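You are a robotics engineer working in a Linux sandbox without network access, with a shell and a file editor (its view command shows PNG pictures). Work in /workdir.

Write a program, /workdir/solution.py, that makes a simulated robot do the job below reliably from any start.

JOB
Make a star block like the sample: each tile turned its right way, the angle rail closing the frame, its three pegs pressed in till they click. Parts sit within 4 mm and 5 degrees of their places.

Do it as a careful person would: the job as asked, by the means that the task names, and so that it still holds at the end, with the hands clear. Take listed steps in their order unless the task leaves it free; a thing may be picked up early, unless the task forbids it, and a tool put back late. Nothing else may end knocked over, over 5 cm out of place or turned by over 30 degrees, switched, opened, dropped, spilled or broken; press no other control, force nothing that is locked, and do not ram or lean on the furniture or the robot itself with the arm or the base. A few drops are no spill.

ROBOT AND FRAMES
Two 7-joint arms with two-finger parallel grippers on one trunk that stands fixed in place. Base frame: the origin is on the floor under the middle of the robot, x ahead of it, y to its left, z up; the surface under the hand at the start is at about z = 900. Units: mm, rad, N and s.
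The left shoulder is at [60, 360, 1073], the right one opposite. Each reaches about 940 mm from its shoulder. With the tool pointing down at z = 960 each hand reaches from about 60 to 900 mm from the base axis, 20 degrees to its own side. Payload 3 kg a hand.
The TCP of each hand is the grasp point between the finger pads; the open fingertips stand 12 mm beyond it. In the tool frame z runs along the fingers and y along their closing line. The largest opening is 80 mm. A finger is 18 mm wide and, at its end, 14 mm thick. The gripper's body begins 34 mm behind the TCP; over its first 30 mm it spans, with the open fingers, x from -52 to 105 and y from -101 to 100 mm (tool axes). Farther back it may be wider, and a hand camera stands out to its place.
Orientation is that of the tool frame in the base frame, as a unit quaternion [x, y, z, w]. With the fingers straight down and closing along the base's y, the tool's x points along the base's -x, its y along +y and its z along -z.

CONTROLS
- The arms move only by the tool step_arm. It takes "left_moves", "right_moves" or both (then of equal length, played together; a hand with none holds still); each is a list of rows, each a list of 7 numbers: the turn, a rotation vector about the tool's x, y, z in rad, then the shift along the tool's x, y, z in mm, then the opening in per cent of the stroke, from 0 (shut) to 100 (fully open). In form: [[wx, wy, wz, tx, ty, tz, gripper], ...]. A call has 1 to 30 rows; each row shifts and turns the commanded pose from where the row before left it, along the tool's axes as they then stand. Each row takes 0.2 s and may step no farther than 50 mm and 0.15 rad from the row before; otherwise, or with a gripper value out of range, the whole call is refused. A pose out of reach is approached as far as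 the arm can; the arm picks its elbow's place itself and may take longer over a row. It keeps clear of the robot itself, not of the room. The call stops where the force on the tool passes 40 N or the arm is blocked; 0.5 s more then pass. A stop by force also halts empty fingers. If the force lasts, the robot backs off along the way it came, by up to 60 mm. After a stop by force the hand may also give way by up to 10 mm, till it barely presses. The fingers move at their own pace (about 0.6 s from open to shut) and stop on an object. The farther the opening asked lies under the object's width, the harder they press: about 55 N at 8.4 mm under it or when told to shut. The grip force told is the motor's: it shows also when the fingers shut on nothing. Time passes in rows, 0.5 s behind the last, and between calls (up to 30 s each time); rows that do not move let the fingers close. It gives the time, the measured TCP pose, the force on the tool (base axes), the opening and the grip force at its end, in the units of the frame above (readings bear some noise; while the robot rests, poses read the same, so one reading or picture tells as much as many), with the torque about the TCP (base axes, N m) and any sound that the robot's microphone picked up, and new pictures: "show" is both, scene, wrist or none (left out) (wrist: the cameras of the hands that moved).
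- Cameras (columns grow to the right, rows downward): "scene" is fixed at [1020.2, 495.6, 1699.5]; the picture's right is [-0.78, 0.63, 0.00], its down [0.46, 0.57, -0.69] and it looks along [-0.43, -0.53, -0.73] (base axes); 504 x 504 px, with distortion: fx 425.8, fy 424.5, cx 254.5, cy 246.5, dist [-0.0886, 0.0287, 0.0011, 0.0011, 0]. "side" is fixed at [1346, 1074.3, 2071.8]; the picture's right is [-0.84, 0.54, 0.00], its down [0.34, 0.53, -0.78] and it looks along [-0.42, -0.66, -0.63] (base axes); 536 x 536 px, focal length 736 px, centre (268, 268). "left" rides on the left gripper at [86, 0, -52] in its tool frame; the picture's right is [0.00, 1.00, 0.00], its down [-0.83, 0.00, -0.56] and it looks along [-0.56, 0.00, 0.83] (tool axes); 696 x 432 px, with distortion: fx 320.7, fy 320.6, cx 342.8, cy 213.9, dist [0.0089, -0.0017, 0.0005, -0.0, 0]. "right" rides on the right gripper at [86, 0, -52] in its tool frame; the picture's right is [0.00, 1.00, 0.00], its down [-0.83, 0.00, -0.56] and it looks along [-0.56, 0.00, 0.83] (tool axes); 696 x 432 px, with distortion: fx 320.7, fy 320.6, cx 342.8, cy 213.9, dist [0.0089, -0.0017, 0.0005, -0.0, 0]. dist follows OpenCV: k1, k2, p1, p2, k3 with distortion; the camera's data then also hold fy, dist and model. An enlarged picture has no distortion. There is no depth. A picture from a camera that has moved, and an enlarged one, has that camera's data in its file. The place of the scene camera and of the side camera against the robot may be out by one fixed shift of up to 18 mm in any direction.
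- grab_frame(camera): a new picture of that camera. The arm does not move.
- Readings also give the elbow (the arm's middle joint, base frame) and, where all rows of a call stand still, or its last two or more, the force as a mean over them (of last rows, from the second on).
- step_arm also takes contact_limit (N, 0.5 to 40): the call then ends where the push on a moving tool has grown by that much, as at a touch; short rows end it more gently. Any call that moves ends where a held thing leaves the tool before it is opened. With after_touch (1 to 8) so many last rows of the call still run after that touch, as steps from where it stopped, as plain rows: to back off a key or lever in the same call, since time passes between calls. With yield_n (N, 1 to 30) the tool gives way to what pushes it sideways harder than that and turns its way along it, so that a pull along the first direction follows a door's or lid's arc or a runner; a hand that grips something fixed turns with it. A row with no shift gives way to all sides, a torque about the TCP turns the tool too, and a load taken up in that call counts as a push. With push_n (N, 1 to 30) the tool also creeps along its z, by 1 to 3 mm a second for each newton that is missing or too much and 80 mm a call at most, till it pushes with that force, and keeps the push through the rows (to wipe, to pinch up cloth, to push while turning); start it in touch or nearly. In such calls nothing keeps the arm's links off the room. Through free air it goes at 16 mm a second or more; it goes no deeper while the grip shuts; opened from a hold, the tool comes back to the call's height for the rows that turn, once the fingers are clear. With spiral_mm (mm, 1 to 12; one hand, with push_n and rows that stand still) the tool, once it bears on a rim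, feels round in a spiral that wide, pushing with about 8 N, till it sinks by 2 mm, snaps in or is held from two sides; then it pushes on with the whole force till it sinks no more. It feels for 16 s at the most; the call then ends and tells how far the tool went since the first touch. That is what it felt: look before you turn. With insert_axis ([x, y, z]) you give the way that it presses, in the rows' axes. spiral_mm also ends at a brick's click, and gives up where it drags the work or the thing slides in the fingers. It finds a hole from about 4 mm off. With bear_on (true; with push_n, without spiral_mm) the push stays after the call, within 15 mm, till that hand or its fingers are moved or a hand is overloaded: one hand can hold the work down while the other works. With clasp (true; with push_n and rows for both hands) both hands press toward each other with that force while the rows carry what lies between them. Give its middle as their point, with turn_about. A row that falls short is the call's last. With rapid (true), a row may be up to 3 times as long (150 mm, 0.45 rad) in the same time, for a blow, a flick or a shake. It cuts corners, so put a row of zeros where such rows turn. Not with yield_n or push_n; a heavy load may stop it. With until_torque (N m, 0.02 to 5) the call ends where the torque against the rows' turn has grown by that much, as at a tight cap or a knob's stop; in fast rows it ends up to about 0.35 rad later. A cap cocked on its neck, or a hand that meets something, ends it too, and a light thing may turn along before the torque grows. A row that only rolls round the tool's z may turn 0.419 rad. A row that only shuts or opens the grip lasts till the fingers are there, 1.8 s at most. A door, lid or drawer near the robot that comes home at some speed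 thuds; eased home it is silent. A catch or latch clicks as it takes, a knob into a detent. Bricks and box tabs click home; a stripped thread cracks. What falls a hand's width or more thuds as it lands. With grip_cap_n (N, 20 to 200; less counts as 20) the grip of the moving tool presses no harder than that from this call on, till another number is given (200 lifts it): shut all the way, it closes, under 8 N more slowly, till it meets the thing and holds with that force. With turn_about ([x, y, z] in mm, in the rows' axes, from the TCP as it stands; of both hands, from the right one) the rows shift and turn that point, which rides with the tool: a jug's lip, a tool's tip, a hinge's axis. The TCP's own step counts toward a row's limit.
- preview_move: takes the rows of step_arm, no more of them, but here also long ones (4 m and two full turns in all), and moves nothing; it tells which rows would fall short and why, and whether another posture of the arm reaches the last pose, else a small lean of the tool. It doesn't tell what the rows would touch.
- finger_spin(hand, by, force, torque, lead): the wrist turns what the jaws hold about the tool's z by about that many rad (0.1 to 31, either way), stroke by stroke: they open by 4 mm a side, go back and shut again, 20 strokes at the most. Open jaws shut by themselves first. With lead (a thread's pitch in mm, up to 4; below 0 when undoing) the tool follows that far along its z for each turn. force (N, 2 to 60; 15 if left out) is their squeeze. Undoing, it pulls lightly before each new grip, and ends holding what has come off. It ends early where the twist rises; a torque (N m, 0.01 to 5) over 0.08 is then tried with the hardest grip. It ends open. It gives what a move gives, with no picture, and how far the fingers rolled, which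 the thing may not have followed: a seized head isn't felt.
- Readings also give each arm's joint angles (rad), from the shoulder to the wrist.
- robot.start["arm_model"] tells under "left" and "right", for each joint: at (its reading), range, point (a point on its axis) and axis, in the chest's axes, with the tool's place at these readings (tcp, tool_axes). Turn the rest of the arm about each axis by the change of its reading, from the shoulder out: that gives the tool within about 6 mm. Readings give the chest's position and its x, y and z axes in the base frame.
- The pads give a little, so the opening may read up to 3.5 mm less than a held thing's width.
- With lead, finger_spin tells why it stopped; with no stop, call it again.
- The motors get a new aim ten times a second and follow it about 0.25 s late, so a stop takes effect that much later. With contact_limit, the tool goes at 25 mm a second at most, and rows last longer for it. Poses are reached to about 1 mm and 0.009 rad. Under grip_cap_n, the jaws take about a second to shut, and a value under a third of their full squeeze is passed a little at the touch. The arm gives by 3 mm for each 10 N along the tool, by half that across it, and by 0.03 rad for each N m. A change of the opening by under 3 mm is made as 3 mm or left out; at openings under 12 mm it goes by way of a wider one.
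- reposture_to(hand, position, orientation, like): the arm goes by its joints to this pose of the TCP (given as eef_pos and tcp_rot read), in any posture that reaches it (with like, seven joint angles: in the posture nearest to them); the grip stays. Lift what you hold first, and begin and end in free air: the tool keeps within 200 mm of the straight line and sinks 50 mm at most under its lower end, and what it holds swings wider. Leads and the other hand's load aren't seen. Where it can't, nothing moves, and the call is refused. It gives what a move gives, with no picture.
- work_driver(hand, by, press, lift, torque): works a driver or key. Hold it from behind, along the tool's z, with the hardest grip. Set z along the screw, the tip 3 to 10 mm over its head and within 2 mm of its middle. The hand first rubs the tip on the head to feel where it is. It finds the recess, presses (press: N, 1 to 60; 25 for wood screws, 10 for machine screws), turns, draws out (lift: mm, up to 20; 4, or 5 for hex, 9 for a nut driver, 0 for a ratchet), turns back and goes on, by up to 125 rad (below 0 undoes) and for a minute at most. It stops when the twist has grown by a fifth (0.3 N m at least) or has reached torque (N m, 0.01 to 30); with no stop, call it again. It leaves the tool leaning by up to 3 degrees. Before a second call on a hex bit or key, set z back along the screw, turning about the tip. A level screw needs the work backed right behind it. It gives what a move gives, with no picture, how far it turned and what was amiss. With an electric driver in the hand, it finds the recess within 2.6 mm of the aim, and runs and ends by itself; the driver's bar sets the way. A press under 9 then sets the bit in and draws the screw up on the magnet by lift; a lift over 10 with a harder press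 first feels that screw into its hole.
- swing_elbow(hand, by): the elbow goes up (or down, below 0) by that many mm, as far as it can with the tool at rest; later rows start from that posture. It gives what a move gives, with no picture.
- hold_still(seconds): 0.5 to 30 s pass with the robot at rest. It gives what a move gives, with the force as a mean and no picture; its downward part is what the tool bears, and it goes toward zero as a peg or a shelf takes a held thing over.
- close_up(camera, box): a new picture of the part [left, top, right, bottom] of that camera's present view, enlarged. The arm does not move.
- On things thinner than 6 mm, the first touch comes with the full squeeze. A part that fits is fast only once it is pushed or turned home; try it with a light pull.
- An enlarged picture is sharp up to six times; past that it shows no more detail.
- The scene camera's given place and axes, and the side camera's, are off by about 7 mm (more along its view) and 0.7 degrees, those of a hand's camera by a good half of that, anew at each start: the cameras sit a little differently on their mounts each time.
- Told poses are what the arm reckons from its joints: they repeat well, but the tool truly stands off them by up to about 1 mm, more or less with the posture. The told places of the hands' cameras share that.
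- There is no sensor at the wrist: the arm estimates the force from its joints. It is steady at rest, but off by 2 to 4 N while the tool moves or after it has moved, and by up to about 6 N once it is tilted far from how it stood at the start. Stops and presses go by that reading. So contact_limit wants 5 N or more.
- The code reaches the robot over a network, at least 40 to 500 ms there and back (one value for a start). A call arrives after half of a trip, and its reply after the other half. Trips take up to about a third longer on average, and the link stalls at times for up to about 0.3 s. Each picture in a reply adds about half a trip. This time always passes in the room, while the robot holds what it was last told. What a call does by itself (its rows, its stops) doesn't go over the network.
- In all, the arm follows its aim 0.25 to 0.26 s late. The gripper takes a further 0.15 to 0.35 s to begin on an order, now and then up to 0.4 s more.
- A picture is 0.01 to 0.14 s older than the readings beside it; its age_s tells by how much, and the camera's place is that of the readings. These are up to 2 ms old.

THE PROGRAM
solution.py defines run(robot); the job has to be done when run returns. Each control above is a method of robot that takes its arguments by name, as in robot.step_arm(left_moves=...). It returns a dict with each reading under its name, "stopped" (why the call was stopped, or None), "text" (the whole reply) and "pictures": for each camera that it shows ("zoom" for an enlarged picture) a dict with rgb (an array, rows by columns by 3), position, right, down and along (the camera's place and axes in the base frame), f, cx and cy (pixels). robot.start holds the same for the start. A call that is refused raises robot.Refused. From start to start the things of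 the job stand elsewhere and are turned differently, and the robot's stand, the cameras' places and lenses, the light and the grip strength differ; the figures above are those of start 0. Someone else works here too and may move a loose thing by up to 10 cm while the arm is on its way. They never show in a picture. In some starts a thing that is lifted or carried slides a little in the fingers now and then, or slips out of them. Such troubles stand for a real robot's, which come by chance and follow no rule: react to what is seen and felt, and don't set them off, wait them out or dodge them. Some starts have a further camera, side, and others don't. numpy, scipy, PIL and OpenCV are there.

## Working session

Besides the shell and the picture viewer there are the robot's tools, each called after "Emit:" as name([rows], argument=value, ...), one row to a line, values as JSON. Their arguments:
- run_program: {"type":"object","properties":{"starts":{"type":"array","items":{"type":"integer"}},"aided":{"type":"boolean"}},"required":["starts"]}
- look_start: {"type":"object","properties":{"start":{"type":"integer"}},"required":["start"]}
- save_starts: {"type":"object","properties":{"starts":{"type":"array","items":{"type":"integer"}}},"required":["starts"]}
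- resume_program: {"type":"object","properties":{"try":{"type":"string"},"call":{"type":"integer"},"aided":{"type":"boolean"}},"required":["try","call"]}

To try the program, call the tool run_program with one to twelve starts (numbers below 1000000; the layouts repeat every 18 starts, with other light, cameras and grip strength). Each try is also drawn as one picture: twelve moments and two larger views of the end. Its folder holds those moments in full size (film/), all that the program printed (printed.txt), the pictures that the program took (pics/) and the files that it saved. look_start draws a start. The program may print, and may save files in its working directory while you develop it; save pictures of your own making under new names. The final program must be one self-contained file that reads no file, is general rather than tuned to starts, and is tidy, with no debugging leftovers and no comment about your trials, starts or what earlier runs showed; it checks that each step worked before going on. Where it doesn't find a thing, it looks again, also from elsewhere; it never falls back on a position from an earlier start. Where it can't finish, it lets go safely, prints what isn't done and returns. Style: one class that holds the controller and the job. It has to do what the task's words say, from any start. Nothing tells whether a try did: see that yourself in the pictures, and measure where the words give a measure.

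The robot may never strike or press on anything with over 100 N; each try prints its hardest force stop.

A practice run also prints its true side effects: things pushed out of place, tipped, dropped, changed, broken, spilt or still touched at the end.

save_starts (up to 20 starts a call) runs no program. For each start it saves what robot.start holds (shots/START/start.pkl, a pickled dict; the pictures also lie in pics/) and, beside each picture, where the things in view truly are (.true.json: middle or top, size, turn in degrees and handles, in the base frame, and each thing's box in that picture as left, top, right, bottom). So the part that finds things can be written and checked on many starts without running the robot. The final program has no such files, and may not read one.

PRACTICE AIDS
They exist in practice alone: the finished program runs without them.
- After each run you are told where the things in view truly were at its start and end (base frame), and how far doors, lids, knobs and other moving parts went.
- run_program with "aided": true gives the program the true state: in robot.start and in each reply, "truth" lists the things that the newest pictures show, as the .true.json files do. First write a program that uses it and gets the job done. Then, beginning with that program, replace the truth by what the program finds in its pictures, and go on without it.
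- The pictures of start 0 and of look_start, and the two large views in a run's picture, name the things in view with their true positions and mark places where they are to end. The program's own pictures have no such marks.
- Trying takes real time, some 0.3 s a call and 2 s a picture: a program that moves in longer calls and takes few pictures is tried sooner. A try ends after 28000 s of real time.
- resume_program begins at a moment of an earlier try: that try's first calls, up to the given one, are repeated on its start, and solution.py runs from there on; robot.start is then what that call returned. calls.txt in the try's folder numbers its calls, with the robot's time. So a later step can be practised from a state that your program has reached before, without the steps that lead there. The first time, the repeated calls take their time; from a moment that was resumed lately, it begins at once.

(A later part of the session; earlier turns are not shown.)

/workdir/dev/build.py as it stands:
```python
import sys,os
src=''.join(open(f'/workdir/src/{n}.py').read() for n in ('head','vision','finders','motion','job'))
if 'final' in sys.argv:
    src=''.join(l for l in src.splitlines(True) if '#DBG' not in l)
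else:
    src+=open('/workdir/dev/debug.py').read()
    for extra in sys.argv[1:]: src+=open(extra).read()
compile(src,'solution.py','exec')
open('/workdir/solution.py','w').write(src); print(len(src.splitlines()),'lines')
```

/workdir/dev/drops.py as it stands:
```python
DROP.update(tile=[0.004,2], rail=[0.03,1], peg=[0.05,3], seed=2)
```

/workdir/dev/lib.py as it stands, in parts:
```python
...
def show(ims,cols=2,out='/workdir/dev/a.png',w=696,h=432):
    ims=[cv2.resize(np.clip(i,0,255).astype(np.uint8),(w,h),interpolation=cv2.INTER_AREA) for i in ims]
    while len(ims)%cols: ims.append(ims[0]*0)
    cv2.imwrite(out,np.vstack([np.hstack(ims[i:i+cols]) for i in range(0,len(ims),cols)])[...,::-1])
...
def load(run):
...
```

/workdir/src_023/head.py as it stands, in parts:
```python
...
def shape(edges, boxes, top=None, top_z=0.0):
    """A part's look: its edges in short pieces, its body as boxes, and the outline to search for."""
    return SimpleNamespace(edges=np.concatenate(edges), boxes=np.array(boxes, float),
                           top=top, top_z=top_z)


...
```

Emit:
resume_program(try="022_start9", call=489)

```text
start 9: the program ran to its end; ended at 1083 s after 96 calls; force stops 0; side effects: none; picture: runs/028_start9/film.png
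truly, at the start (base frame, mm): tile board middle [715.0, -125.0, 917.0], turned -90.0 degrees; plain tile middle [527.0, -350.0, 908.0], turned -86.0 degrees; triangle tile middle [527.0, -72.0, 908.0], turned 80.0 degrees; triangle tile middle [844.0, 55.0, 911.0], turned 4.0 degrees; plain tile middle [524.0, 94.0, 908.0], turned -171.0 degrees; triangle tile middle [844.0, -346.0, 911.0], turned -90.0 degrees; triangle tile middle [696.0, 55.0, 911.0], turned 2.0 degrees; triangle tile middle [770.0, 55.0, 911.0], turned 91.0 degrees; triangle tile middle [519.0, 13.0, 908.0], turned -116.0 degrees; triangle tile middle [500.0, -149.0, 908.0], turned -11.0 degrees; triangle tile middle [622.0, -346.0, 911.0], turned -178.0 degrees; triangle tile middle [532.0, -287.0, 908.0], turned -89.0 degrees; triangle tile middle [508.0, 155.0, 908.0], turned -178.0 degrees; plain tile middle [696.0, -346.0, 911.0], turned 175.0 degrees; triangle tile middle [511.0, -215.0, 908.0], turned -180.0 degrees; triangle tile middle [770.0, -346.0, 911.0], turned -180.0 degrees
truly, at the end (base frame, mm): tile board middle [716.0, -124.0, 917.0], turned -90.0 degrees; plain tile middle [777.0, -184.0, 925.0], turned -90.0 degrees; triangle tile middle [777.0, -103.0, 925.0], turned 90.0 degrees; triangle tile middle [655.0, -143.0, 925.0], turned -90.0 degrees; plain tile middle [656.0, -63.0, 925.0], turned 180.0 degrees; triangle tile middle [697.0, -184.0, 925.0], turned 90.0 degrees; triangle tile middle [696.0, -103.0, 925.0], turned 0.0 degrees; triangle tile middle [696.0, -144.0, 925.0], turned 90.0 degrees; triangle tile middle [736.0, -63.0, 925.0], turned -90.0 degrees; triangle tile middle [737.0, -183.0, 925.0], turned 0.0 degrees; triangle tile middle [737.0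, -143.0, 925.0], turned 180.0 degrees; triangle tile middle [737.0, -103.0, 925.0], turned -90.0 degrees; triangle tile middle [696.0, -63.0, 925.0], turned -180.0 degrees; plain tile middle [657.0, -184.0, 925.0], turned -90.0 degrees; triangle tile middle [777.0, -144.0, 925.0], turned -180.0 degrees; triangle tile middle [656.0, -103.0, 925.0], turned 0.0 degrees
done
cpu 44
```

```bash
cd /workdir && grep -v "fallen $\|stands\|force on the tool ch\|it sank" runs/028_start9/log.txt | cut -c1-140 | head -50
```

```text
  860 p0 c491 fallen [609.6 -17.1 903.0 -180.0 180.0 86.2] [552.5 104.5 907.5 104.4 89.0 77.2]
  867 p1 c493 fallen [610.1 -16.5 903.0 -180.0 180.0 86.7]
  870 p2 c495 fallen [551.1 105.9 924.5 104.1 89.0 69.6] [550.6 111.3 900.0 -180.0 180.0 56.1]
  876 p3 c497 fallen [553.2 104.9 907.5 104.6 89.0 84.0] [549.2 120.7 907.5 -76.5 89.0 40.1]
  888 p4 c500 peg left [552.9 106.1 916.7 -75.4 50.0 0.0] [0.0 0.6 -0.1 -0.0 0.0 0.3] 0.83 55 1.00 1.24
  893 p4 c503   grasp 33.00 False 13.50 47.90
  904 p5 c510 fallen [668.8 199.0 924.5 104.2 89.0 88.9] [671.4 200.8 907.5 103.7 89.0 83.3]
  910 p6 c512 fallen [669.2 199.5 924.5 104.5 89.0 66.7] [673.8 198.2 907.5 105.4 89.0 54.9]
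  918 p7 c514 peg left [668.9 200.6 933.7 -75.5 50.0 0.0] [0.0 -0.2 0.9 0.0 0.0 0.2] 0.68 45 1.00 0.69
  922 p7 c517   grasp 33.00 False 13.10 48.20
  936 p8 c526   lower [-0.2 0.1 -10.8 -0.2 -0.2 0.4] [-1.4 2.2 2.5]
  938 p8 c527 STOP left  [620.4 -206.2 953.5 -60.3 -39.0 0.0] [-0.2 0.0 3.1 -0.1 0.0 0.3]
      c533 SOUND ['heard: snap']
  957 p9 c533   press right [625.0 -214.0 957.7 0.0 0.0 0.0] 1 -0.40 [2.5 -2.3 2.3]
  965 p9 c537   push [610.1 -16.5 946.1 90.0 0.0 0.0] False [-0.4 0.4 -0.8 -0.2 0.0 -0.2] [-0.5 0.6 -1.1]
  972 p10 c540 fallen [620.3 -14.0 910.5 8.6 89.0 84.2] [657.0 -13.1 910.5 175.0 89.0 53.7]
  979 p11 c542 fallen [621.6 -14.9 910.5 10.4 89.0 86.4] [675.8 -5.2 910.5 -170.1 89.0 43.7]
  979 p11 c542 fetch right [639.7 -11.5 917.0 100.4 0.0 0.0] [500.7 -149.6 914.0 100.4 -0.1 -0.0]
  989 p12 c544 peg right [639.7 -11.5 917.0 100.4 0.0 0.0] [-0.0 0.0 0.0 -0.0 0.0 -0.0] 0.89 16 0.50 0.39
  994 p12 c547   grasp 54.80 False 35.90 48.00
 1003 p12 c552   down [0.3 0.4 0.6 0.1 -0.0 -0.1] [0.7 -0.5 -0.4]
 1010 p13 c556 fallen [483.1 -150.5 924.5 9.8 89.0 91.7] [482.3 -152.3 907.5 10.1 89.0 89.6]
 1018 p14 c558 fallen [482.7 -152.2 907.5 10.0 89.0 91.2] [480.7 -152.8 924.5 12.5 89.0 52.4]
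 1028 p15 c560 peg right [483.9 -152.0 916.7 190.0 50.0 0.0] [-0.0 -0.3 0.7 0.0 0.0 0.1] 0.82 54 1.00 0.42
 1033 p15 c563   grasp 33.00 False 13.50 48.30
 1049 p16 c572   lower [-0.7 -0.1 0.0 -0.2 -0.5 -0.3] [1.5 -1.2 -0.3]
      c581 SOUND ['heard: snap']
 1074 p17 c581   press right [625.8 -62.6 957.7 0.0 0.0 0.0] 1 -0.40 [-2.9 0.2 27.2]
 1076 p18 c584 board 1.00 [0.3 -0.2 0.1]
 1076 p18 c584 verify [0.1 0.1 0.4 0.1 -0.1 -0.0 -0.1 -0.4 0.4 -0.2 0.2 0.5 0.2 0.4 0.3 0.5] 0.68 [-0.1 0.1 0.2 0.1 -0.1 -0.2]
```

```bash
cd /workdir && cp -r src src_028 && echo 'DROP.update(tile=[0.004,2], rail=[0.03,1], peg=[0.05,3], seed=3)' > dev/drops.py && python3 dev/build.py dev/drops.py
```

```text
2084 lines
```

Emit:
run_program(starts=[117,118,119,120,121,122,123,124])

```text
start 117: the program ran to its end; ended at 1093 s after 529 calls; force stops 1, the hardest at 40 N; side effects: none; picture: runs/029_start117/film.png
truly, at the start (base frame, mm): tile board middle [715.0, -125.0, 917.0], turned -90.0 degrees; plain tile middle [527.0, -350.0, 908.0], turned -86.0 degrees; triangle tile middle [527.0, -72.0, 908.0], turned 80.0 degrees; triangle tile middle [844.0, 55.0, 911.0], turned 4.0 degrees; plain tile middle [524.0, 94.0, 908.0], turned -171.0 degrees; triangle tile middle [844.0, -346.0, 911.0], turned -90.0 degrees; triangle tile middle [696.0, 55.0, 911.0], turned 2.0 degrees; triangle tile middle [770.0, 55.0, 911.0], turned 91.0 degrees; triangle tile middle [519.0, 13.0, 908.0], turned -116.0 degrees; triangle tile middle [500.0, -149.0, 908.0], turned -11.0 degrees; triangle tile middle [622.0, -346.0, 911.0], turned -178.0 degrees; triangle tile middle [532.0, -287.0, 908.0], turned -89.0 degrees; triangle tile middle [508.0, 155.0, 908.0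], turned -178.0 degrees; plain tile middle [696.0, -346.0, 911.0], turned 175.0 degrees; triangle tile middle [511.0, -215.0, 908.0], turned -180.0 degrees; triangle tile middle [770.0, -346.0, 911.0], turned -180.0 degrees
truly, at the end (base frame, mm): tile board middle [715.0, -124.0, 917.0], turned -90.0 degrees; plain tile middle [777.0, -184.0, 925.0], turned -90.0 degrees; triangle tile middle [776.0, -103.0, 925.0], turned 90.0 degrees; triangle tile middle [656.0, -143.0, 925.0], turned -90.0 degrees; plain tile middle [656.0, -63.0, 925.0], turned 180.0 degrees; triangle tile middle [696.0, -183.0, 925.0], turned 90.0 degrees; triangle tile middle [696.0, -103.0, 925.0], turned 0.0 degrees; triangle tile middle [696.0, -143.0, 925.0], turned 90.0 degrees; triangle tile middle [736.0, -63.0, 925.0], turned -90.0 degrees; triangle tile middle [736.0, -183.0, 925.0], turned 0.0 degrees; triangle tile middle [736.0, -143.0, 925.0], turned -180.0 degrees; triangle tile middle [736.0, -103.0, 925.0], turned -90.0 degrees; triangle tile middle [696.0, -63.0, 925.0], turned -180.0 degrees; plain tile middle [656.0, -184.0, 925.0], turned -90.0 degrees; triangle tile middle [776.0, -144.0, 925.0], turned -180.0 degrees; triangle tile middle [656.0, -103.0, 925.0], turned 0.0 degrees
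Not done: I can't get all pegs into the rail. 16 of 16 tiles are laid, 2 of 3 pegs are in.
cpu 130

start 118: the program ran to its end; ended at 1106 s after 589 calls; force stops 0; side effects: none; picture: runs/029_start118/film.png
truly, at the start (base frame, mm): tile board middle [665.0, -75.0, 917.0], turned -90.0 degrees; plain tile middle [465.0, -334.0, 908.0], turned -79.0 degrees; triangle tile middle [475.0, -17.0, 908.0], turned 92.0 degrees; triangle tile middle [794.0, 105.0, 911.0], turned 4.0 degrees; plain tile middle [480.0, 120.0, 908.0], turned -167.0 degrees; triangle tile middle [794.0, -296.0, 911.0], turned -90.0 degrees; triangle tile middle [646.0, 105.0, 911.0], turned 2.0 degrees; triangle tile middle [720.0, 105.0, 911.0], turned 91.0 degrees; triangle tile middle [465.0, 44.0, 908.0], turned -84.0 degrees; triangle tile middle [455.0, -87.0, 908.0], turned -14.0 degrees; triangle tile middle [572.0, -296.0, 911.0], turned -178.0 degrees; triangle tile middle [487.0, -273.0, 908.0], turned -94.0 degrees; triangle tile middle [454.0, 203.0, 908.0], turned -163.0 degrees; plain tile middle [646.0, -296.0, 911.0], turned 175.0 degrees; triangle tile middle [475.0, -196.0, 908.0], turned -156.0 degrees; triangle tile middle [720.0, -296.0, 911.0], turned -180.0 degrees
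truly, at the end (base frame, mm): tile board middle [665.0, -75.0, 917.0], turned -90.0 degrees; plain tile middle [606.0, -14.0, 925.0], turned 0.0 degrees; triangle tile middle [726.0, -55.0, 925.0], turned 90.0 degrees; triangle tile middle [646.0, -135.0, 925.0], turned 90.0 degrees; plain tile middle [727.0, -135.0, 925.0], turned -180.0 degrees; triangle tile middle [605.0, -95.0, 925.0], turned -90.0 degrees; triangle tile middle [646.0, -54.0, 925.0], turned 0.0 degrees; triangle tile middle [646.0, -94.0, 925.0], turned 90.0 degrees; triangle tile middle [686.0, -14.0, 925.0], turned -90.0 degrees; triangle tile middle [686.0, -135.0, 925.0], turned 0.0 degrees; triangle tile middle [687.0, -94.0, 925.0], turned -180.0 degrees; triangle tile middle [686.0, -54.0, 925.0], turned -90.0 degrees; triangle tile middle [727.0, -95.0, 925.0], turned -180.0 degrees; plain tile middle [606.0, -136.0, 925.0], turned -90.0 degrees; triangle tile middle [646.0, -14.0, 925.0], turned 180.0 degrees; triangle tile middle [606.0, -54.0, 925.0], turned 0.0 degrees
Done: the tiles are laid like the sample, the rail closes the frame and the pegs are home.
cpu 98

start 119: the program ran to its end; ended at 906 s after 534 calls; force stops 0; side effects: none; picture: runs/029_start119/film.png
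truly, at the start (base frame, mm): tile board middle [665.0, -175.0, 917.0], turned -90.0 degrees; plain tile middle [470.0, -418.0, 908.0], turned -81.0 degrees; triangle tile middle [456.0, -104.0, 908.0], turned 89.0 degrees; triangle tile middle [794.0, 5.0, 911.0], turned 4.0 degrees; plain tile middle [466.0, 33.0, 908.0], turned 25.0 degrees; triangle tile middle [794.0, -396.0, 911.0], turned -90.0 degrees; triangle tile middle [646.0, 5.0, 911.0], turned 2.0 degrees; triangle tile middle [720.0, 5.0, 911.0], turned 91.0 degrees; triangle tile middle [488.0, -43.0, 908.0], turned -92.0 degrees; triangle tile middle [470.0, -172.0, 908.0], turned -3.0 degrees; triangle tile middle [572.0, -396.0, 911.0], turned -178.0 degrees; triangle tile middle [477.0, -349.0, 908.0], turned -91.0 degrees; triangle tile middle [480.0, 95.0, 908.0], turned 178.0 degrees; plain tile middle [646.0, -396.0, 911.0], turned 175.0 degrees; triangle tile middle [473.0, -237.0, 908.0], turned 173.0 degrees; triangle tile middle [720.0, -396.0, 911.0], turned -180.0 degrees
truly, at the end (base frame, mm): tile board middle [665.0, -175.0, 917.0], turned -90.0 degrees; plain tile middle [606.0, -235.0, 925.0], turned -91.0 degrees; triangle tile middle [726.0, -154.0, 925.0], turned 90.0 degrees; triangle tile middle [606.0, -194.0, 925.0], turned -90.0 degrees; plain tile middle [605.0, -114.0, 925.0], turned 0.0 degrees; triangle tile middle [605.0, -154.0, 925.0], turned 0.0 degrees; triangle tile middle [646.0, -154.0, 925.0], turned 0.0 degrees; triangle tile middle [646.0, -194.0, 925.0], turned 90.0 degrees; triangle tile middle [686.0, -114.0, 925.0], turned -90.0 degrees; triangle tile middle [686.0, -236.0, 925.0], turned -1.0 degrees; triangle tile middle [686.0, -194.0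, 925.0], turned 180.0 degrees; triangle tile middle [686.0, -154.0, 925.0], turned -90.0 degrees; triangle tile middle [646.0, -114.0, 925.0], turned 180.0 degrees; plain tile middle [726.0, -235.0, 925.0], turned 179.0 degrees; triangle tile middle [646.0, -234.0, 925.0], turned 89.0 degrees; triangle tile middle [726.0, -194.0, 925.0], turned 180.0 degrees
Done: the tiles are laid like the sample, the rail closes the frame and the pegs are home.
cpu 80

start 120: the program ran to its end; ended at 906 s after 487 calls; force stops 0; side effects: none; picture: runs/029_start120/film.png
truly, at the start (base frame, mm): tile board middle [715.0, -275.0, 917.0], turned -90.0 degrees; plain tile middle [519.0, -534.0, 908.0], turned -72.0 degrees; triangle tile middle [508.0, -233.0, 908.0], turned 87.0 degrees; triangle tile middle [844.0, -95.0, 911.0], turned 4.0 degrees; plain tile middle [533.0, -71.0, 908.0], turned 177.0 degrees; triangle tile middle [844.0, -496.0, 911.0], turned -90.0 degrees; triangle tile middle [696.0, -95.0, 911.0], turned 2.0 degrees; triangle tile middle [770.0, -95.0, 911.0], turned 91.0 degrees; triangle tile middle [522.0, -143.0, 908.0], turned -111.0 degrees; triangle tile middle [533.0, -293.0, 908.0], turned -5.0 degrees; triangle tile middle [622.0, -496.0, 911.0], turned -178.0 degrees; triangle tile middle [507.0, -458.0, 908.0], turned -102.0 degrees; triangle tile middle [524.0, 43.0, 908.0], turned 179.0 degrees; plain tile middle [696.0, -496.0, 911.0], turned 175.0 degrees; triangle tile middle [510.0, -381.0, 908.0], turned -176.0 degrees; triangle tile middle [770.0, -496.0, 911.0], turned -180.0 degrees
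truly, at the end (base frame, mm): tile board middle [715.0, -275.0, 917.0], turned -90.0 degrees; plain tile middle [657.0, -335.0, 925.0], turned -90.0 degrees; triangle tile middle [776.0, -254.0, 925.0], turned 90.0 degrees; triangle tile middle [656.0, -294.0, 925.0], turned -90.0 degrees; plain tile middle [777.0, -334.0, 925.0], turned -180.0 degrees; triangle tile middle [736.0, -214.0, 925.0], turned -90.0 degrees; triangle tile middle [696.0, -254.0, 925.0], turned 0.0 degrees; triangle tile middle [697.0, -294.0, 925.0], turned 90.0 degrees; triangle tile middle [656.0, -254.0, 925.0], turned 0.0 degrees; triangle tile middle [737.0, -334.0, 925.0], turned 0.0 degrees; triangle tile middle [737.0, -294.0, 925.0], turned -180.0 degrees; triangle tile middle [736.0, -254.0, 925.0], turned -90.0 degrees; triangle tile middle [696.0, -214.0, 925.0], turned 180.0 degrees; plain tile middle [656.0, -214.0, 925.0], turned 180.0 degrees; triangle tile middle [697.0, -335.0, 925.0], turned 90.0 degrees; triangle tile middle [777.0, -294.0, 925.0], turned -180.0 degrees
Done: the tiles are laid like the sample, the rail closes the frame and the pegs are home.
cpu 46

start 121: the program ran to its end; ended at 1074 s after 569 calls; force stops 0; side effects: none; picture: runs/029_start121/film.png
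truly, at the start (base frame, mm): tile board middle [765.0, -175.0, 917.0], turned -90.0 degrees; plain tile middle [573.0, -425.0, 908.0], turned -109.0 degrees; triangle tile middle [557.0, -128.0, 908.0], turned 89.0 degrees; triangle tile middle [894.0, 5.0, 911.0], turned 4.0 degrees; plain tile middle [582.0, 40.0, 908.0], turned -175.0 degrees; triangle tile middle [894.0, -396.0, 911.0], turned -90.0 degrees; triangle tile middle [746.0, 5.0, 911.0], turned 2.0 degrees; triangle tile middle [820.0, 5.0, 911.0], turned 91.0 degrees; triangle tile middle [584.0, -46.0, 908.0], turned -87.0 degrees; triangle tile middle [552.0, -194.0, 908.0], turned -9.0 degrees; triangle tile middle [672.0, -396.0, 911.0], turned -178.0 degrees; triangle tile middle [576.0, -341.0, 908.0], turned -102.0 degrees; triangle tile middle [556.0, 113.0, 908.0], turned -175.0 degrees; plain tile middle [746.0, -396.0, 911.0], turned 175.0 degrees; triangle tile middle [582.0, -264.0, 908.0], turned -179.0 degrees; triangle tile middle [820.0, -396.0, 911.0], turned -180.0 degrees
truly, at the end (base frame, mm): tile board middle [765.0, -175.0, 917.0], turned -90.0 degrees; plain tile middle [706.0, -114.0, 925.0], turned -90.0 degrees; triangle tile middle [826.0, -154.0, 925.0], turned 90.0 degrees; triangle tile middle [706.0, -154.0, 925.0], turned 0.0 degrees; plain tile middle [827.0, -235.0, 925.0], turned -180.0 degrees; triangle tile middle [705.0, -194.0, 925.0], turned -90.0 degrees; triangle tile middle [746.0, -154.0, 925.0], turned 0.0 degrees; triangle tile middle [746.0, -194.0, 925.0], turned 90.0 degrees; triangle tile middle [786.0, -114.0, 925.0], turned -90.0 degrees; triangle tile middle [787.0, -234.0, 925.0], turned 0.0 degrees; triangle tile middle [787.0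, -194.0, 925.0], turned 180.0 degrees; triangle tile middle [786.0, -154.0, 925.0], turned -90.0 degrees; triangle tile middle [747.0, -234.0, 925.0], turned 90.0 degrees; plain tile middle [707.0, -234.0, 925.0], turned 180.0 degrees; triangle tile middle [746.0, -114.0, 925.0], turned 180.0 degrees; triangle tile middle [827.0, -194.0, 925.0], turned -180.0 degrees
Not done: I can't get all pegs into the rail. 16 of 16 tiles are laid, 2 of 3 pegs are in.
cpu 104

start 122: the program ran to its end; ended at 894 s after 507 calls; force stops 0; side effects: none; picture: runs/029_start122/film.png
truly, at the start (base frame, mm): tile board middle [715.0, -175.0, 917.0], turned -90.0 degrees; plain tile middle [519.0, -437.0, 908.0], turned -105.0 degrees; triangle tile middle [507.0, -120.0, 908.0], turned 128.0 degrees; triangle tile middle [844.0, 5.0, 911.0], turned 4.0 degrees; plain tile middle [529.0, 45.0, 908.0], turned -173.0 degrees; triangle tile middle [844.0, -396.0, 911.0], turned -90.0 degrees; triangle tile middle [696.0, 5.0, 911.0], turned 2.0 degrees; triangle tile middle [770.0, 5.0, 911.0], turned 91.0 degrees; triangle tile middle [521.0, -18.0, 908.0], turned -98.0 degrees; triangle tile middle [505.0, -191.0, 908.0], turned 0.0 degrees; triangle tile middle [622.0, -396.0, 911.0], turned -178.0 degrees; triangle tile middle [507.0, -348.0, 908.0], turned -81.0 degrees; triangle tile middle [526.0, 123.0, 908.0], turned -176.0 degrees; plain tile middle [696.0, -396.0, 911.0], turned 175.0 degrees; triangle tile middle [507.0, -270.0, 908.0], turned -179.0 degrees; triangle tile middle [770.0, -396.0, 911.0], turned -180.0 degrees
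truly, at the end (base frame, mm): tile board middle [717.0, -175.0, 917.0], turned -90.0 degrees; plain tile middle [656.0, -234.0, 925.0], turned -90.0 degrees; triangle tile middle [777.0, -153.0, 925.0], turned 90.0 degrees; triangle tile middle [657.0, -194.0, 925.0], turned -90.0 degrees; plain tile middle [657.0, -114.0, 925.0], turned 180.0 degrees; triangle tile middle [657.0, -154.0, 925.0], turned 0.0 degrees; triangle tile middle [697.0, -154.0, 925.0], turned 0.0 degrees; triangle tile middle [697.0, -194.0, 925.0], turned 90.0 degrees; triangle tile middle [737.0, -113.0, 925.0], turned -90.0 degrees; triangle tile middle [738.0, -234.0, 925.0], turned 0.0 degrees; triangle tile middle [737.0, -194.0, 925.0], turned -180.0 degrees; triangle tile middle [737.0, -154.0, 925.0], turned -90.0 degrees; triangle tile middle [698.0, -234.0, 925.0], turned 90.0 degrees; plain tile middle [778.0, -234.0, 925.0], turned -180.0 degrees; triangle tile middle [697.0, -114.0, 925.0], turned 180.0 degrees; triangle tile middle [778.0, -193.0, 925.0], turned -180.0 degrees
Done: the tiles are laid like the sample, the rail closes the frame and the pegs are home.
cpu 92

start 123: the program ran to its end; ended at 957 s after 556 calls; force stops 0; side effects: none; picture: runs/029_start123/film.png
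truly, at the start (base frame, mm): tile board middle [665.0, -275.0, 917.0], turned -90.0 degrees; plain tile middle [469.0, -499.0, 908.0], turned -100.0 degrees; triangle tile middle [470.0, -209.0, 908.0], turned 79.0 degrees; triangle tile middle [794.0, -95.0, 911.0], turned 4.0 degrees; plain tile middle [460.0, -80.0, 908.0], turned 174.0 degrees; triangle tile middle [794.0, -496.0, 911.0], turned -90.0 degrees; triangle tile middle [646.0, -95.0, 911.0], turned 2.0 degrees; triangle tile middle [720.0, -95.0, 911.0], turned 91.0 degrees; triangle tile middle [480.0, -145.0, 908.0], turned -91.0 degrees; triangle tile middle [466.0, -275.0, 908.0], turned -26.0 degrees; triangle tile middle [572.0, -496.0, 911.0], turned -178.0 degrees; triangle tile middle [488.0, -439.0, 908.0], turned -93.0 degrees; triangle tile middle [459.0, 9.0, 908.0], turned -160.0 degrees; plain tile middle [646.0, -496.0, 911.0], turned 175.0 degrees; triangle tile middle [474.0, -372.0, 908.0], turned -170.0 degrees; triangle tile middle [720.0, -496.0, 911.0], turned -180.0 degrees
truly, at the end (base frame, mm): tile board middle [665.0, -275.0, 917.0], turned -90.0 degrees; plain tile middle [606.0, -335.0, 925.0], turned -90.0 degrees; triangle tile middle [727.0, -254.0, 925.0], turned 90.0 degrees; triangle tile middle [686.0, -334.0, 925.0], turned 0.0 degrees; plain tile middle [606.0, -214.0, 925.0], turned 180.0 degrees; triangle tile middle [687.0, -214.0, 925.0], turned -90.0 degrees; triangle tile middle [646.0, -254.0, 925.0], turned 0.0 degrees; triangle tile middle [646.0, -295.0, 925.0], turned 90.0 degrees; triangle tile middle [606.0, -294.0, 925.0], turned -90.0 degrees; triangle tile middle [606.0, -254.0, 925.0], turned 0.0 degrees; triangle tile middle [686.0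, -294.0, 925.0], turned 180.0 degrees; triangle tile middle [687.0, -254.0, 925.0], turned -90.0 degrees; triangle tile middle [646.0, -335.0, 925.0], turned 90.0 degrees; plain tile middle [727.0, -334.0, 925.0], turned 180.0 degrees; triangle tile middle [646.0, -214.0, 925.0], turned 180.0 degrees; triangle tile middle [726.0, -294.0, 925.0], turned 180.0 degrees
Done: the tiles are laid like the sample, the rail closes the frame and the pegs are home.
cpu 97

start 124: the program ran to its end; ended at 937 s after 544 calls; force stops 0; side effects: none; picture: runs/029_start124/film.png
truly, at the start (base frame, mm): tile board middle [765.0, -225.0, 917.0], turned -90.0 degrees; plain tile middle [559.0, -478.0, 908.0], turned -107.0 degrees; triangle tile middle [562.0, -171.0, 908.0], turned 103.0 degrees; triangle tile middle [894.0, -45.0, 911.0], turned 4.0 degrees; plain tile middle [556.0, -28.0, 908.0], turned -173.0 degrees; triangle tile middle [894.0, -446.0, 911.0], turned -90.0 degrees; triangle tile middle [746.0, -45.0, 911.0], turned 2.0 degrees; triangle tile middle [820.0, -45.0, 911.0], turned 91.0 degrees; triangle tile middle [563.0, -97.0, 908.0], turned -90.0 degrees; triangle tile middle [550.0, -253.0, 908.0], turned -4.0 degrees; triangle tile middle [672.0, -446.0, 911.0], turned -178.0 degrees; triangle tile middle [552.0, -382.0, 908.0], turned -87.0 degrees; triangle tile middle [571.0, 68.0, 908.0], turned 175.0 degrees; plain tile middle [746.0, -446.0, 911.0], turned 175.0 degrees; triangle tile middle [554.0, -318.0, 908.0], turned -166.0 degrees; triangle tile middle [820.0, -446.0, 911.0], turned -180.0 degrees
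truly, at the end (base frame, mm): tile board middle [765.0, -225.0, 917.0], turned -90.0 degrees; plain tile middle [706.0, -283.0, 925.0], turned -91.0 degrees; triangle tile middle [826.0, -204.0, 925.0], turned 90.0 degrees; triangle tile middle [706.0, -203.0, 925.0], turned 0.0 degrees; plain tile middle [706.0, -163.0, 925.0], turned 179.0 degrees; triangle tile middle [705.0, -243.0, 925.0], turned -90.0 degrees; triangle tile middle [746.0, -204.0, 925.0], turned -1.0 degrees; triangle tile middle [745.0, -244.0, 925.0], turned 89.0 degrees; triangle tile middle [786.0, -164.0, 925.0], turned -90.0 degrees; triangle tile middle [786.0, -284.0, 925.0], turned -1.0 degrees; triangle tile middle [785.0, -244.0, 925.0], turned 179.0 degrees; triangle tile middle [786.0, -204.0, 925.0], turned -91.0 degrees; triangle tile middle [746.0, -163.0, 925.0], turned 179.0 degrees; plain tile middle [826.0, -284.0, 925.0], turned 179.0 degrees; triangle tile middle [746.0, -285.0, 925.0], turned 89.0 degrees; triangle tile middle [826.0, -244.0, 925.0], turned 179.0 degrees
Done: the tiles are laid like the sample, the rail closes the frame and the pegs are home.
cpu 64
```

```bash
cd /workdir && for s in 117 118 119 120 121 122 123 124; do echo -n "$s: "; grep -o "^ *c[0-9]* TEST DROP [a-z]*" runs/029_start$s/log.txt | awk '{printf "%s ",$4}'; grep -c "left the tool" runs/029_start$s/log.txt; done; for s in 117 121; do echo == $s; awk '/rail seat/{f=1} f' runs/029_start$s/log.txt | grep -v "fallen $\|stands\|force on the tool ch\|it sank\|board [01]\|unwind\|rail seat\|STOP.*TEST\|SOUND" | cut -c1-135 | uniq -s 20 | head -34; done
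```

```text
117: rail peg peg peg 1
118: tile tile rail peg peg peg 1
119: tile tile peg peg peg 1
120: peg peg peg 0
121: tile tile peg peg peg 0
122: rail peg peg peg 2
123: tile tile rail peg peg peg 0
124: tile tile peg peg peg 0
== 117
  711 p71 c364   push [602.2 -171.9 924.3 90.0 0.0 0.0] False [-0.5 -0.2 0.7 0.0 -0.2 -0.0] [-1.3 1.0 2.6]
  722 p72 c370   push [667.2 -236.3 924.3 0.0 0.0 0.0] False [0.2 -1.8 0.0 0.1 0.1 -0.1] [-0.3 -4.3 -0.6]
  734 p75 c377 peg right [505.8 218.7 937.4 -6.2 0.0 0.0] [-0.3 -0.6 0.0 0.0 0.0 0.0] 0.97 56 1.00
  739 p75 c380   grasp 33.00 False 13.90 44.40
  749 p76 c386   aim 2 0.71 [1.3 -0.1 0.1 -0.0 0.2 -0.2] 0.94 15 [0.4 0.0]
  754 p76 c389   lower [1.1 -0.2 -12.0 0.3 -0.4 -0.1] [2.7 -1.5 4.2]
  767 p77 c395   press right [776.5 -213.8 957.7 0.0 0.0 0.0] 1 -0.30 [-4.4 -2.5 26.3]
  778 p80 c402 peg right [510.8 265.8 937.4 -6.2 0.0 0.0] [-0.8 -0.3 0.0 0.0 0.0 0.0] 0.95 55 1.00
  782 p80 c405   grasp 33.00 False 13.90 44.50
      c407 TEST DROP peg row 0
  786 p80 c408 SLIP [512.1 265.5 962.0 -6.2 -0.1 -0.1]
  789 p81 c410 fallen [510.2 265.2 917.0 -180.0 180.0 49.1] [515.9 313.6 917.0 -180.0 180.0 44.9]
  799 p82 c412 fallen [515.9 313.5 917.0 -180.0 180.0 49.9] [509.9 266.2 917.0 -180.0 180.0 46.9]
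  812 p84 c416 peg right [510.2 266.1 937.4 -6.2 0.0 0.0] [-0.8 0.4 0.0 0.0 0.0 0.0] 0.91 53 1.00
  816 p84 c419   grasp 33.00 False 13.90 45.20
      c423 TEST DROP peg row 7
  825 p84 c424 SLIP [601.2 -82.8 996.4 -1.6 -0.2 -0.2]
  842 p88 c434 fallen [590.0 -48.7 910.5 102.7 89.0 73.9] [582.7 -12.7 910.5 -71.6 89.0 48.2]
  848 p89 c436 fallen [590.5 -48.4 910.5 103.0 89.0 74.5] [585.8 -10.9 910.5 -77.1 89.0 52.9]
  848 p89 c436 fetch right [586.4 -30.4 917.0 193.0 0.0 0.0] [500.6 -149.1 914.0 193.0 -0.0 -0.0]
  859 p90 c438 peg right [586.4 -30.4 917.0 193.0 0.0 0.0] [-0.0 0.4 0.4 0.0 0.0 1.4] 0.86 32 0.96 0.57
  865 p90 c441   grasp 54.80 False 36.00 44.90
  869 p90 c444 STOP right stopped in row 5 (right hand): the held thing left the tool; the comma [500.6 -149.1 949.0 193.0 -0.0 -0.0] [
  870 p90 c445 SLIP [529.9 -107.4 964.5 193.6 0.0 -0.0]
  876 p91 c447 fallen
  886 p93 c451 fallen [717.3 -68.8 940.8 -92.6 89.0 34.4] [681.8 -122.9 940.6 98.7 89.0 27.5]
  892 p94 c453 fallen [721.4 -98.2 940.5 -106.6 89.0 45.6] [748.3 -131.0 940.5 168.7 89.0 23.3]
  906 p96 c457 peg right [516.1 313.3 938.1 53.6 -5.0 0.0] [0.5 -0.1 0.0 -0.0 0.0 0.0] 0.85 41 1.00
  910 p96 c460   grasp 33.00 False 13.80 45.10
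      c464 TEST DROP peg row 16
  923 p97 c468   aim 0 0.86 [1.0 -0.6 -11.1 0.0 0.9 -0.9] 1.00 16 [0.4 -0.5]
  928 p97 c471   lower [0.8 -0.4 -11.2 0.1 0.1 0.1] [2.4 -0.5 3.9]
  942 p98 c477   press right [624.5 -213.4 957.7 0.0 0.0 0.0] 1 -0.40 [0.7 -0.6 5.3]
  952 p100 c482 fallen [703.6 -145.7 933.0 -180.0 180.0 26.4] [719.0 -109.6 933.0 -180.0 180.0 26.0]
== 121
  747 p82 c418   push [652.8 -224.2 924.3 -90.0 0.0 0.0] False [-0.6 0.1 0.6 0.2 -0.2 -0.3] [-1.2 1.0 2.0]
  757 p83 c424   push [717.7 -288.7 924.3 -0.0 0.0 0.0] False [0.4 -1.4 0.6 -0.2 0.1 0.0] [0.6 -4.0 1.4]
  767 p84 c430   push [820.4 -288.6 924.3 0.0 0.0 0.0] False [0.0 -1.2 0.4 -0.1 -0.0 0.1] [0.1 -2.3 0.3]
  779 p87 c437 peg right [561.3 179.4 937.4 -5.8 0.0 0.0] [-0.7 -0.6 0.0 -0.0 0.0 0.0] 1.00 58 1.00
  783 p87 c440   grasp 33.00 False 13.60 53.90
      c444 TEST DROP peg row 7
  790 p87 c445 SLIP [745.9 -116.7 995.3 -1.5 -0.2 -0.1]
  801 p91 c453 fallen [731.2 -67.3 910.5 134.4 89.0 75.0] [715.4 -54.9 903.0 -180.0 180.0 61.3]
  809 p92 c455 fallen [731.8 -67.0 910.5 139.7 89.0 85.7] [718.1 -56.7 903.0 -180.0 180.0 50.1]
  818 p94 c459 peg right [565.7 226.8 937.4 -5.8 0.0 0.0] [-1.2 -0.3 0.0 0.0 0.0 0.0] 0.98 57 1.00
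  823 p94 c462   grasp 33.00 False 13.60 53.80
  832 p95 c468   aim 2 0.88 [0.5 -0.5 0.2 -0.0 -0.3 -0.8] 1.00 16 [-0.2 -0.6]
      c470 TEST DROP peg row 0
  838 p95 c472   lower [0.5 -0.6 -9.7 -0.3 -0.5 0.2] [1.0 -0.3 5.4]
  840 p95 c473 STOP right  [827.2 -265.7 951.5 0.2 0.3 -0.8] [0.5 -0.6 4.2 -0.3 -0.5 0.2]
  850 p96 c478   press right [827.6 -264.9 957.7 0.0 0.0 0.0] 1 0.00 [-5.9 -1.5 22.9]
  862 p99 c485 peg right [570.6 273.9 938.1 54.3 -5.0 -0.0] [-0.6 -1.0 0.0 0.0 0.0 0.0] 0.96 46 1.00
  866 p99 c488   grasp 33.00 False 13.60 54.50
      c491 TEST DROP peg row 1
  871 p99 c492 SLIP [568.7 271.4 982.9 54.3 -5.0 0.0]
  876 p100 c494 fallen [576.8 329.2 907.5 76.1 89.0 74.7] [576.3 323.4 924.5 75.7 89.0 69.4]
  883 p101 c496 fallen [577.7 328.9 907.5 76.3 89.0 60.3] [559.5 326.0 924.5 69.8 89.0 51.5]
  883 p101 c496 fetch left [579.4 335.9 914.2 76.3 0.0 0.0] [558.2 -204.5 914.2 -238.7 0.0 -0.1]
  896 p102 c499 peg left [579.4 335.9 914.2 76.3 0.0 0.0] [-0.0 2.8 0.2 -0.0 0.0 -0.4] 0.95 63 1.00 1.21
  900 p102 c502   grasp 33.00 False 13.30 54.10
  916 p102 c508   down [-0.3 0.3 0.9 -0.2 0.1 0.2] [-0.1 1.1 -0.3]
  928 p103 c513 fallen [557.8 -211.3 924.5 121.3 89.0 95.2] [557.9 -212.7 907.5 121.4 89.0 85.7]
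  935 p104 c515 fallen [558.4 -212.3 907.5 121.2 89.0 83.9] [553.7 -211.5 924.5 122.0 89.0 50.0]
  947 p105 c518 peg right [557.8 -211.3 916.8 121.2 -25.0 0.0] [0.0 -0.2 0.6 -0.0 0.0 -0.0] 0.83 59 0.94 0.58
  951 p105 c521   grasp 33.00 False 12.90 54.20
  964 p106 c530   lower [-0.0 -0.1 -1.6 -0.2 0.4 0.1] [1.4 2.3 -0.4]
  991 p107 c541   press right [675.8 -265.5 957.7 0.0 0.0 0.0] 1 -0.20 [1.3 -0.3 2.5]
 1000 p109 c546 fallen [762.4 -171.8 940.5 -43.3 89.0 32.4] [753.3 -199.4 933.0 -180.0 180.0 27.4]
 1006 p110 c548 fallen [731.3 -67.4 910.5 136.3 89.0 92.5] [718.1 -58.8 903.0 -180.0 180.0 54.5]
```

```bash
cd /workdir && grep -n "STOP" runs/029_start117/log.txt | grep -v "force on the tool ch\|TEST" | cut -c1-220; tail -22 runs/029_start117/log.txt | cut -c1-130 | grep -v "fallen $"; cat > dev/t70.py <<'E'
exec(open('/workdir/dev/lib.py').read())
g=load('029_start117'); h=load('029_start121')
show([g(91)[0].image,g(92)[0].image,g(101)[0].image,g(105)[0].image,h(92)[0].image,h(101)[0].image],3,w=464,h=288)
E
python3 dev/t70.py
```

```text
189:  869 p90 c444 STOP right stopped in row 5 (right hand): the held thing left the tool; the comma [500.6 -149.1 949.0 193.0 -0.0 -0.0] [29.3 41.7 15.5 0.6 0.0 0.0]
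 1016 p111 c504 fallen
 1022 p112 c506 fallen
 1028 p113 c508 fallen
 1033 p114 c510 fallen
 1044 p116 c514 fallen [716.7 -114.1 933.0 -180.0 180.0 34.1]
 1051 p117 c516 fallen [713.2 -121.2 940.5 -2.1 89.0 34.9] [681.6 -114.8 940.5 99.5 89.0 25.2]
 1057 p118 c518 fallen
 1062 p119 c520 fallen [992.1 204.7 924.3 92.8 89.0 31.9] [1015.2 225.9 900.0 -180.0 180.0 26.0]
 1069 p120 c522 fallen
 1075 p121 c524 fallen
 1082 p122 c526 fallen
 1087 p123 c528 Traceback (most recent call last):
  File "solution.py", line 2009, in finish
    self.work()
    ~~~~~~~~~^^
  File "solution.py", line 2003, in work
    self.pin_rail()
    ~~~~~~~~~~~~~^^
  File "solution.py", line 1973, in pin_rail
    raise RuntimeError("I can't get all pegs into the rail")
RuntimeError: I can't get all pegs into the rail
```

View /workdir/dev/a.png

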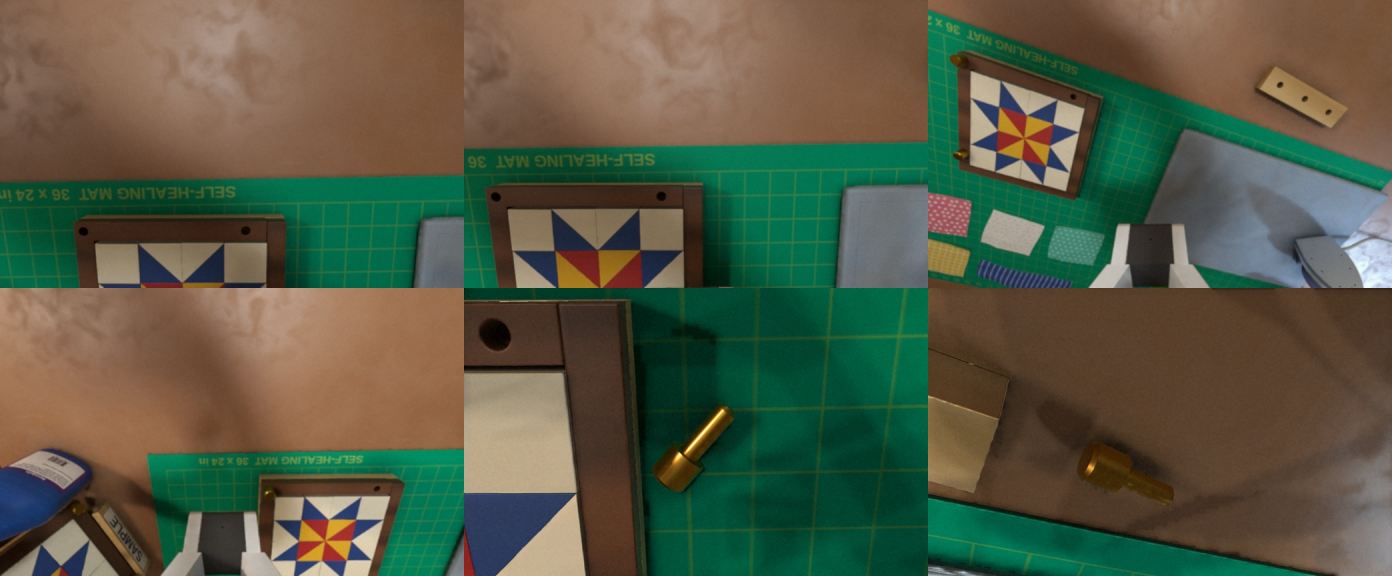

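```bash
cd /workdir && ls runs/029_start117/film | tail -4; grep -n "force on the tool ch\|passed" runs/029_start117/log.txt | tail -3 | cut -c1-250; python3 - <<'E'
import cv2,glob
im=cv2.imread('/workdir/runs/029_start117/film.png'); print(im.shape)
h=im.shape[0]; cv2.imwrite('/workdir/dev/a.png',im[int(h*0.52):])
E
```

```text
08_684s.png
09_808s.png
10_959s.png
11_1093s.png
152:  748 p75 c384 STOP right stopped in row 7 (right hand): the force on the tool changed by as muc [786.5 -213.9 957.7 -0.1 0.0 0.0] [0.1 0.6 7.9 -0.1 0.0 -0.0]
200:  922 p96 c466 STOP right stopped in row 3 (right hand): the force on the tool changed by as muc [624.4 -203.4 958.4 60.2 -5.0 -0.0] [-0.4 0.1 19.1 0.0 -0.2 0.2]
205:  942 p98 c477 STOP right stopped in row 28 (right hand): the force on the tool changed by as mu [624.5 -213.4 942.7 0.0 0.0 0.0] [1.0 0.7 14.6 0.0 -0.5 -0.0]
(1000, 1280, 3)
```

View /workdir/dev/a.png

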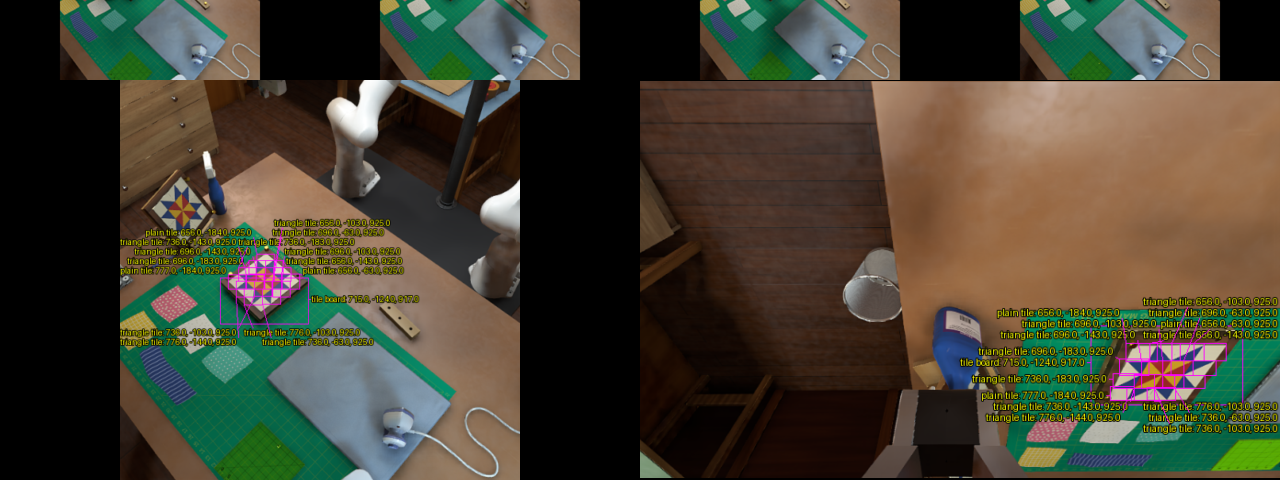

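```bash
cd /workdir && python3 - <<'E'
import cv2,glob,numpy as np
a=cv2.imread('/workdir/runs/029_start117/film/11_1093s.png'); print(a.shape)
a=cv2.resize(a,None,fx=2,fy=2,interpolation=cv2.INTER_CUBIC)
cv2.imwrite('/workdir/dev/a.png',a[:800])
E
grep "^44[3-6] " runs/029_start117/calls.txt | cut -c1-300; grep -n "SOUND" runs/029_start117/log.txt
```

```text
(400, 640, 3)
443 867.5 s step_arm
444 869.3 s step_arm
445 870.3 s step_arm
446 876.5 s step_arm
156:      c395 SOUND ['heard: snap']
191:      c446 SOUND ['heard: thud']
204:      c477 SOUND ['heard: snap']
```

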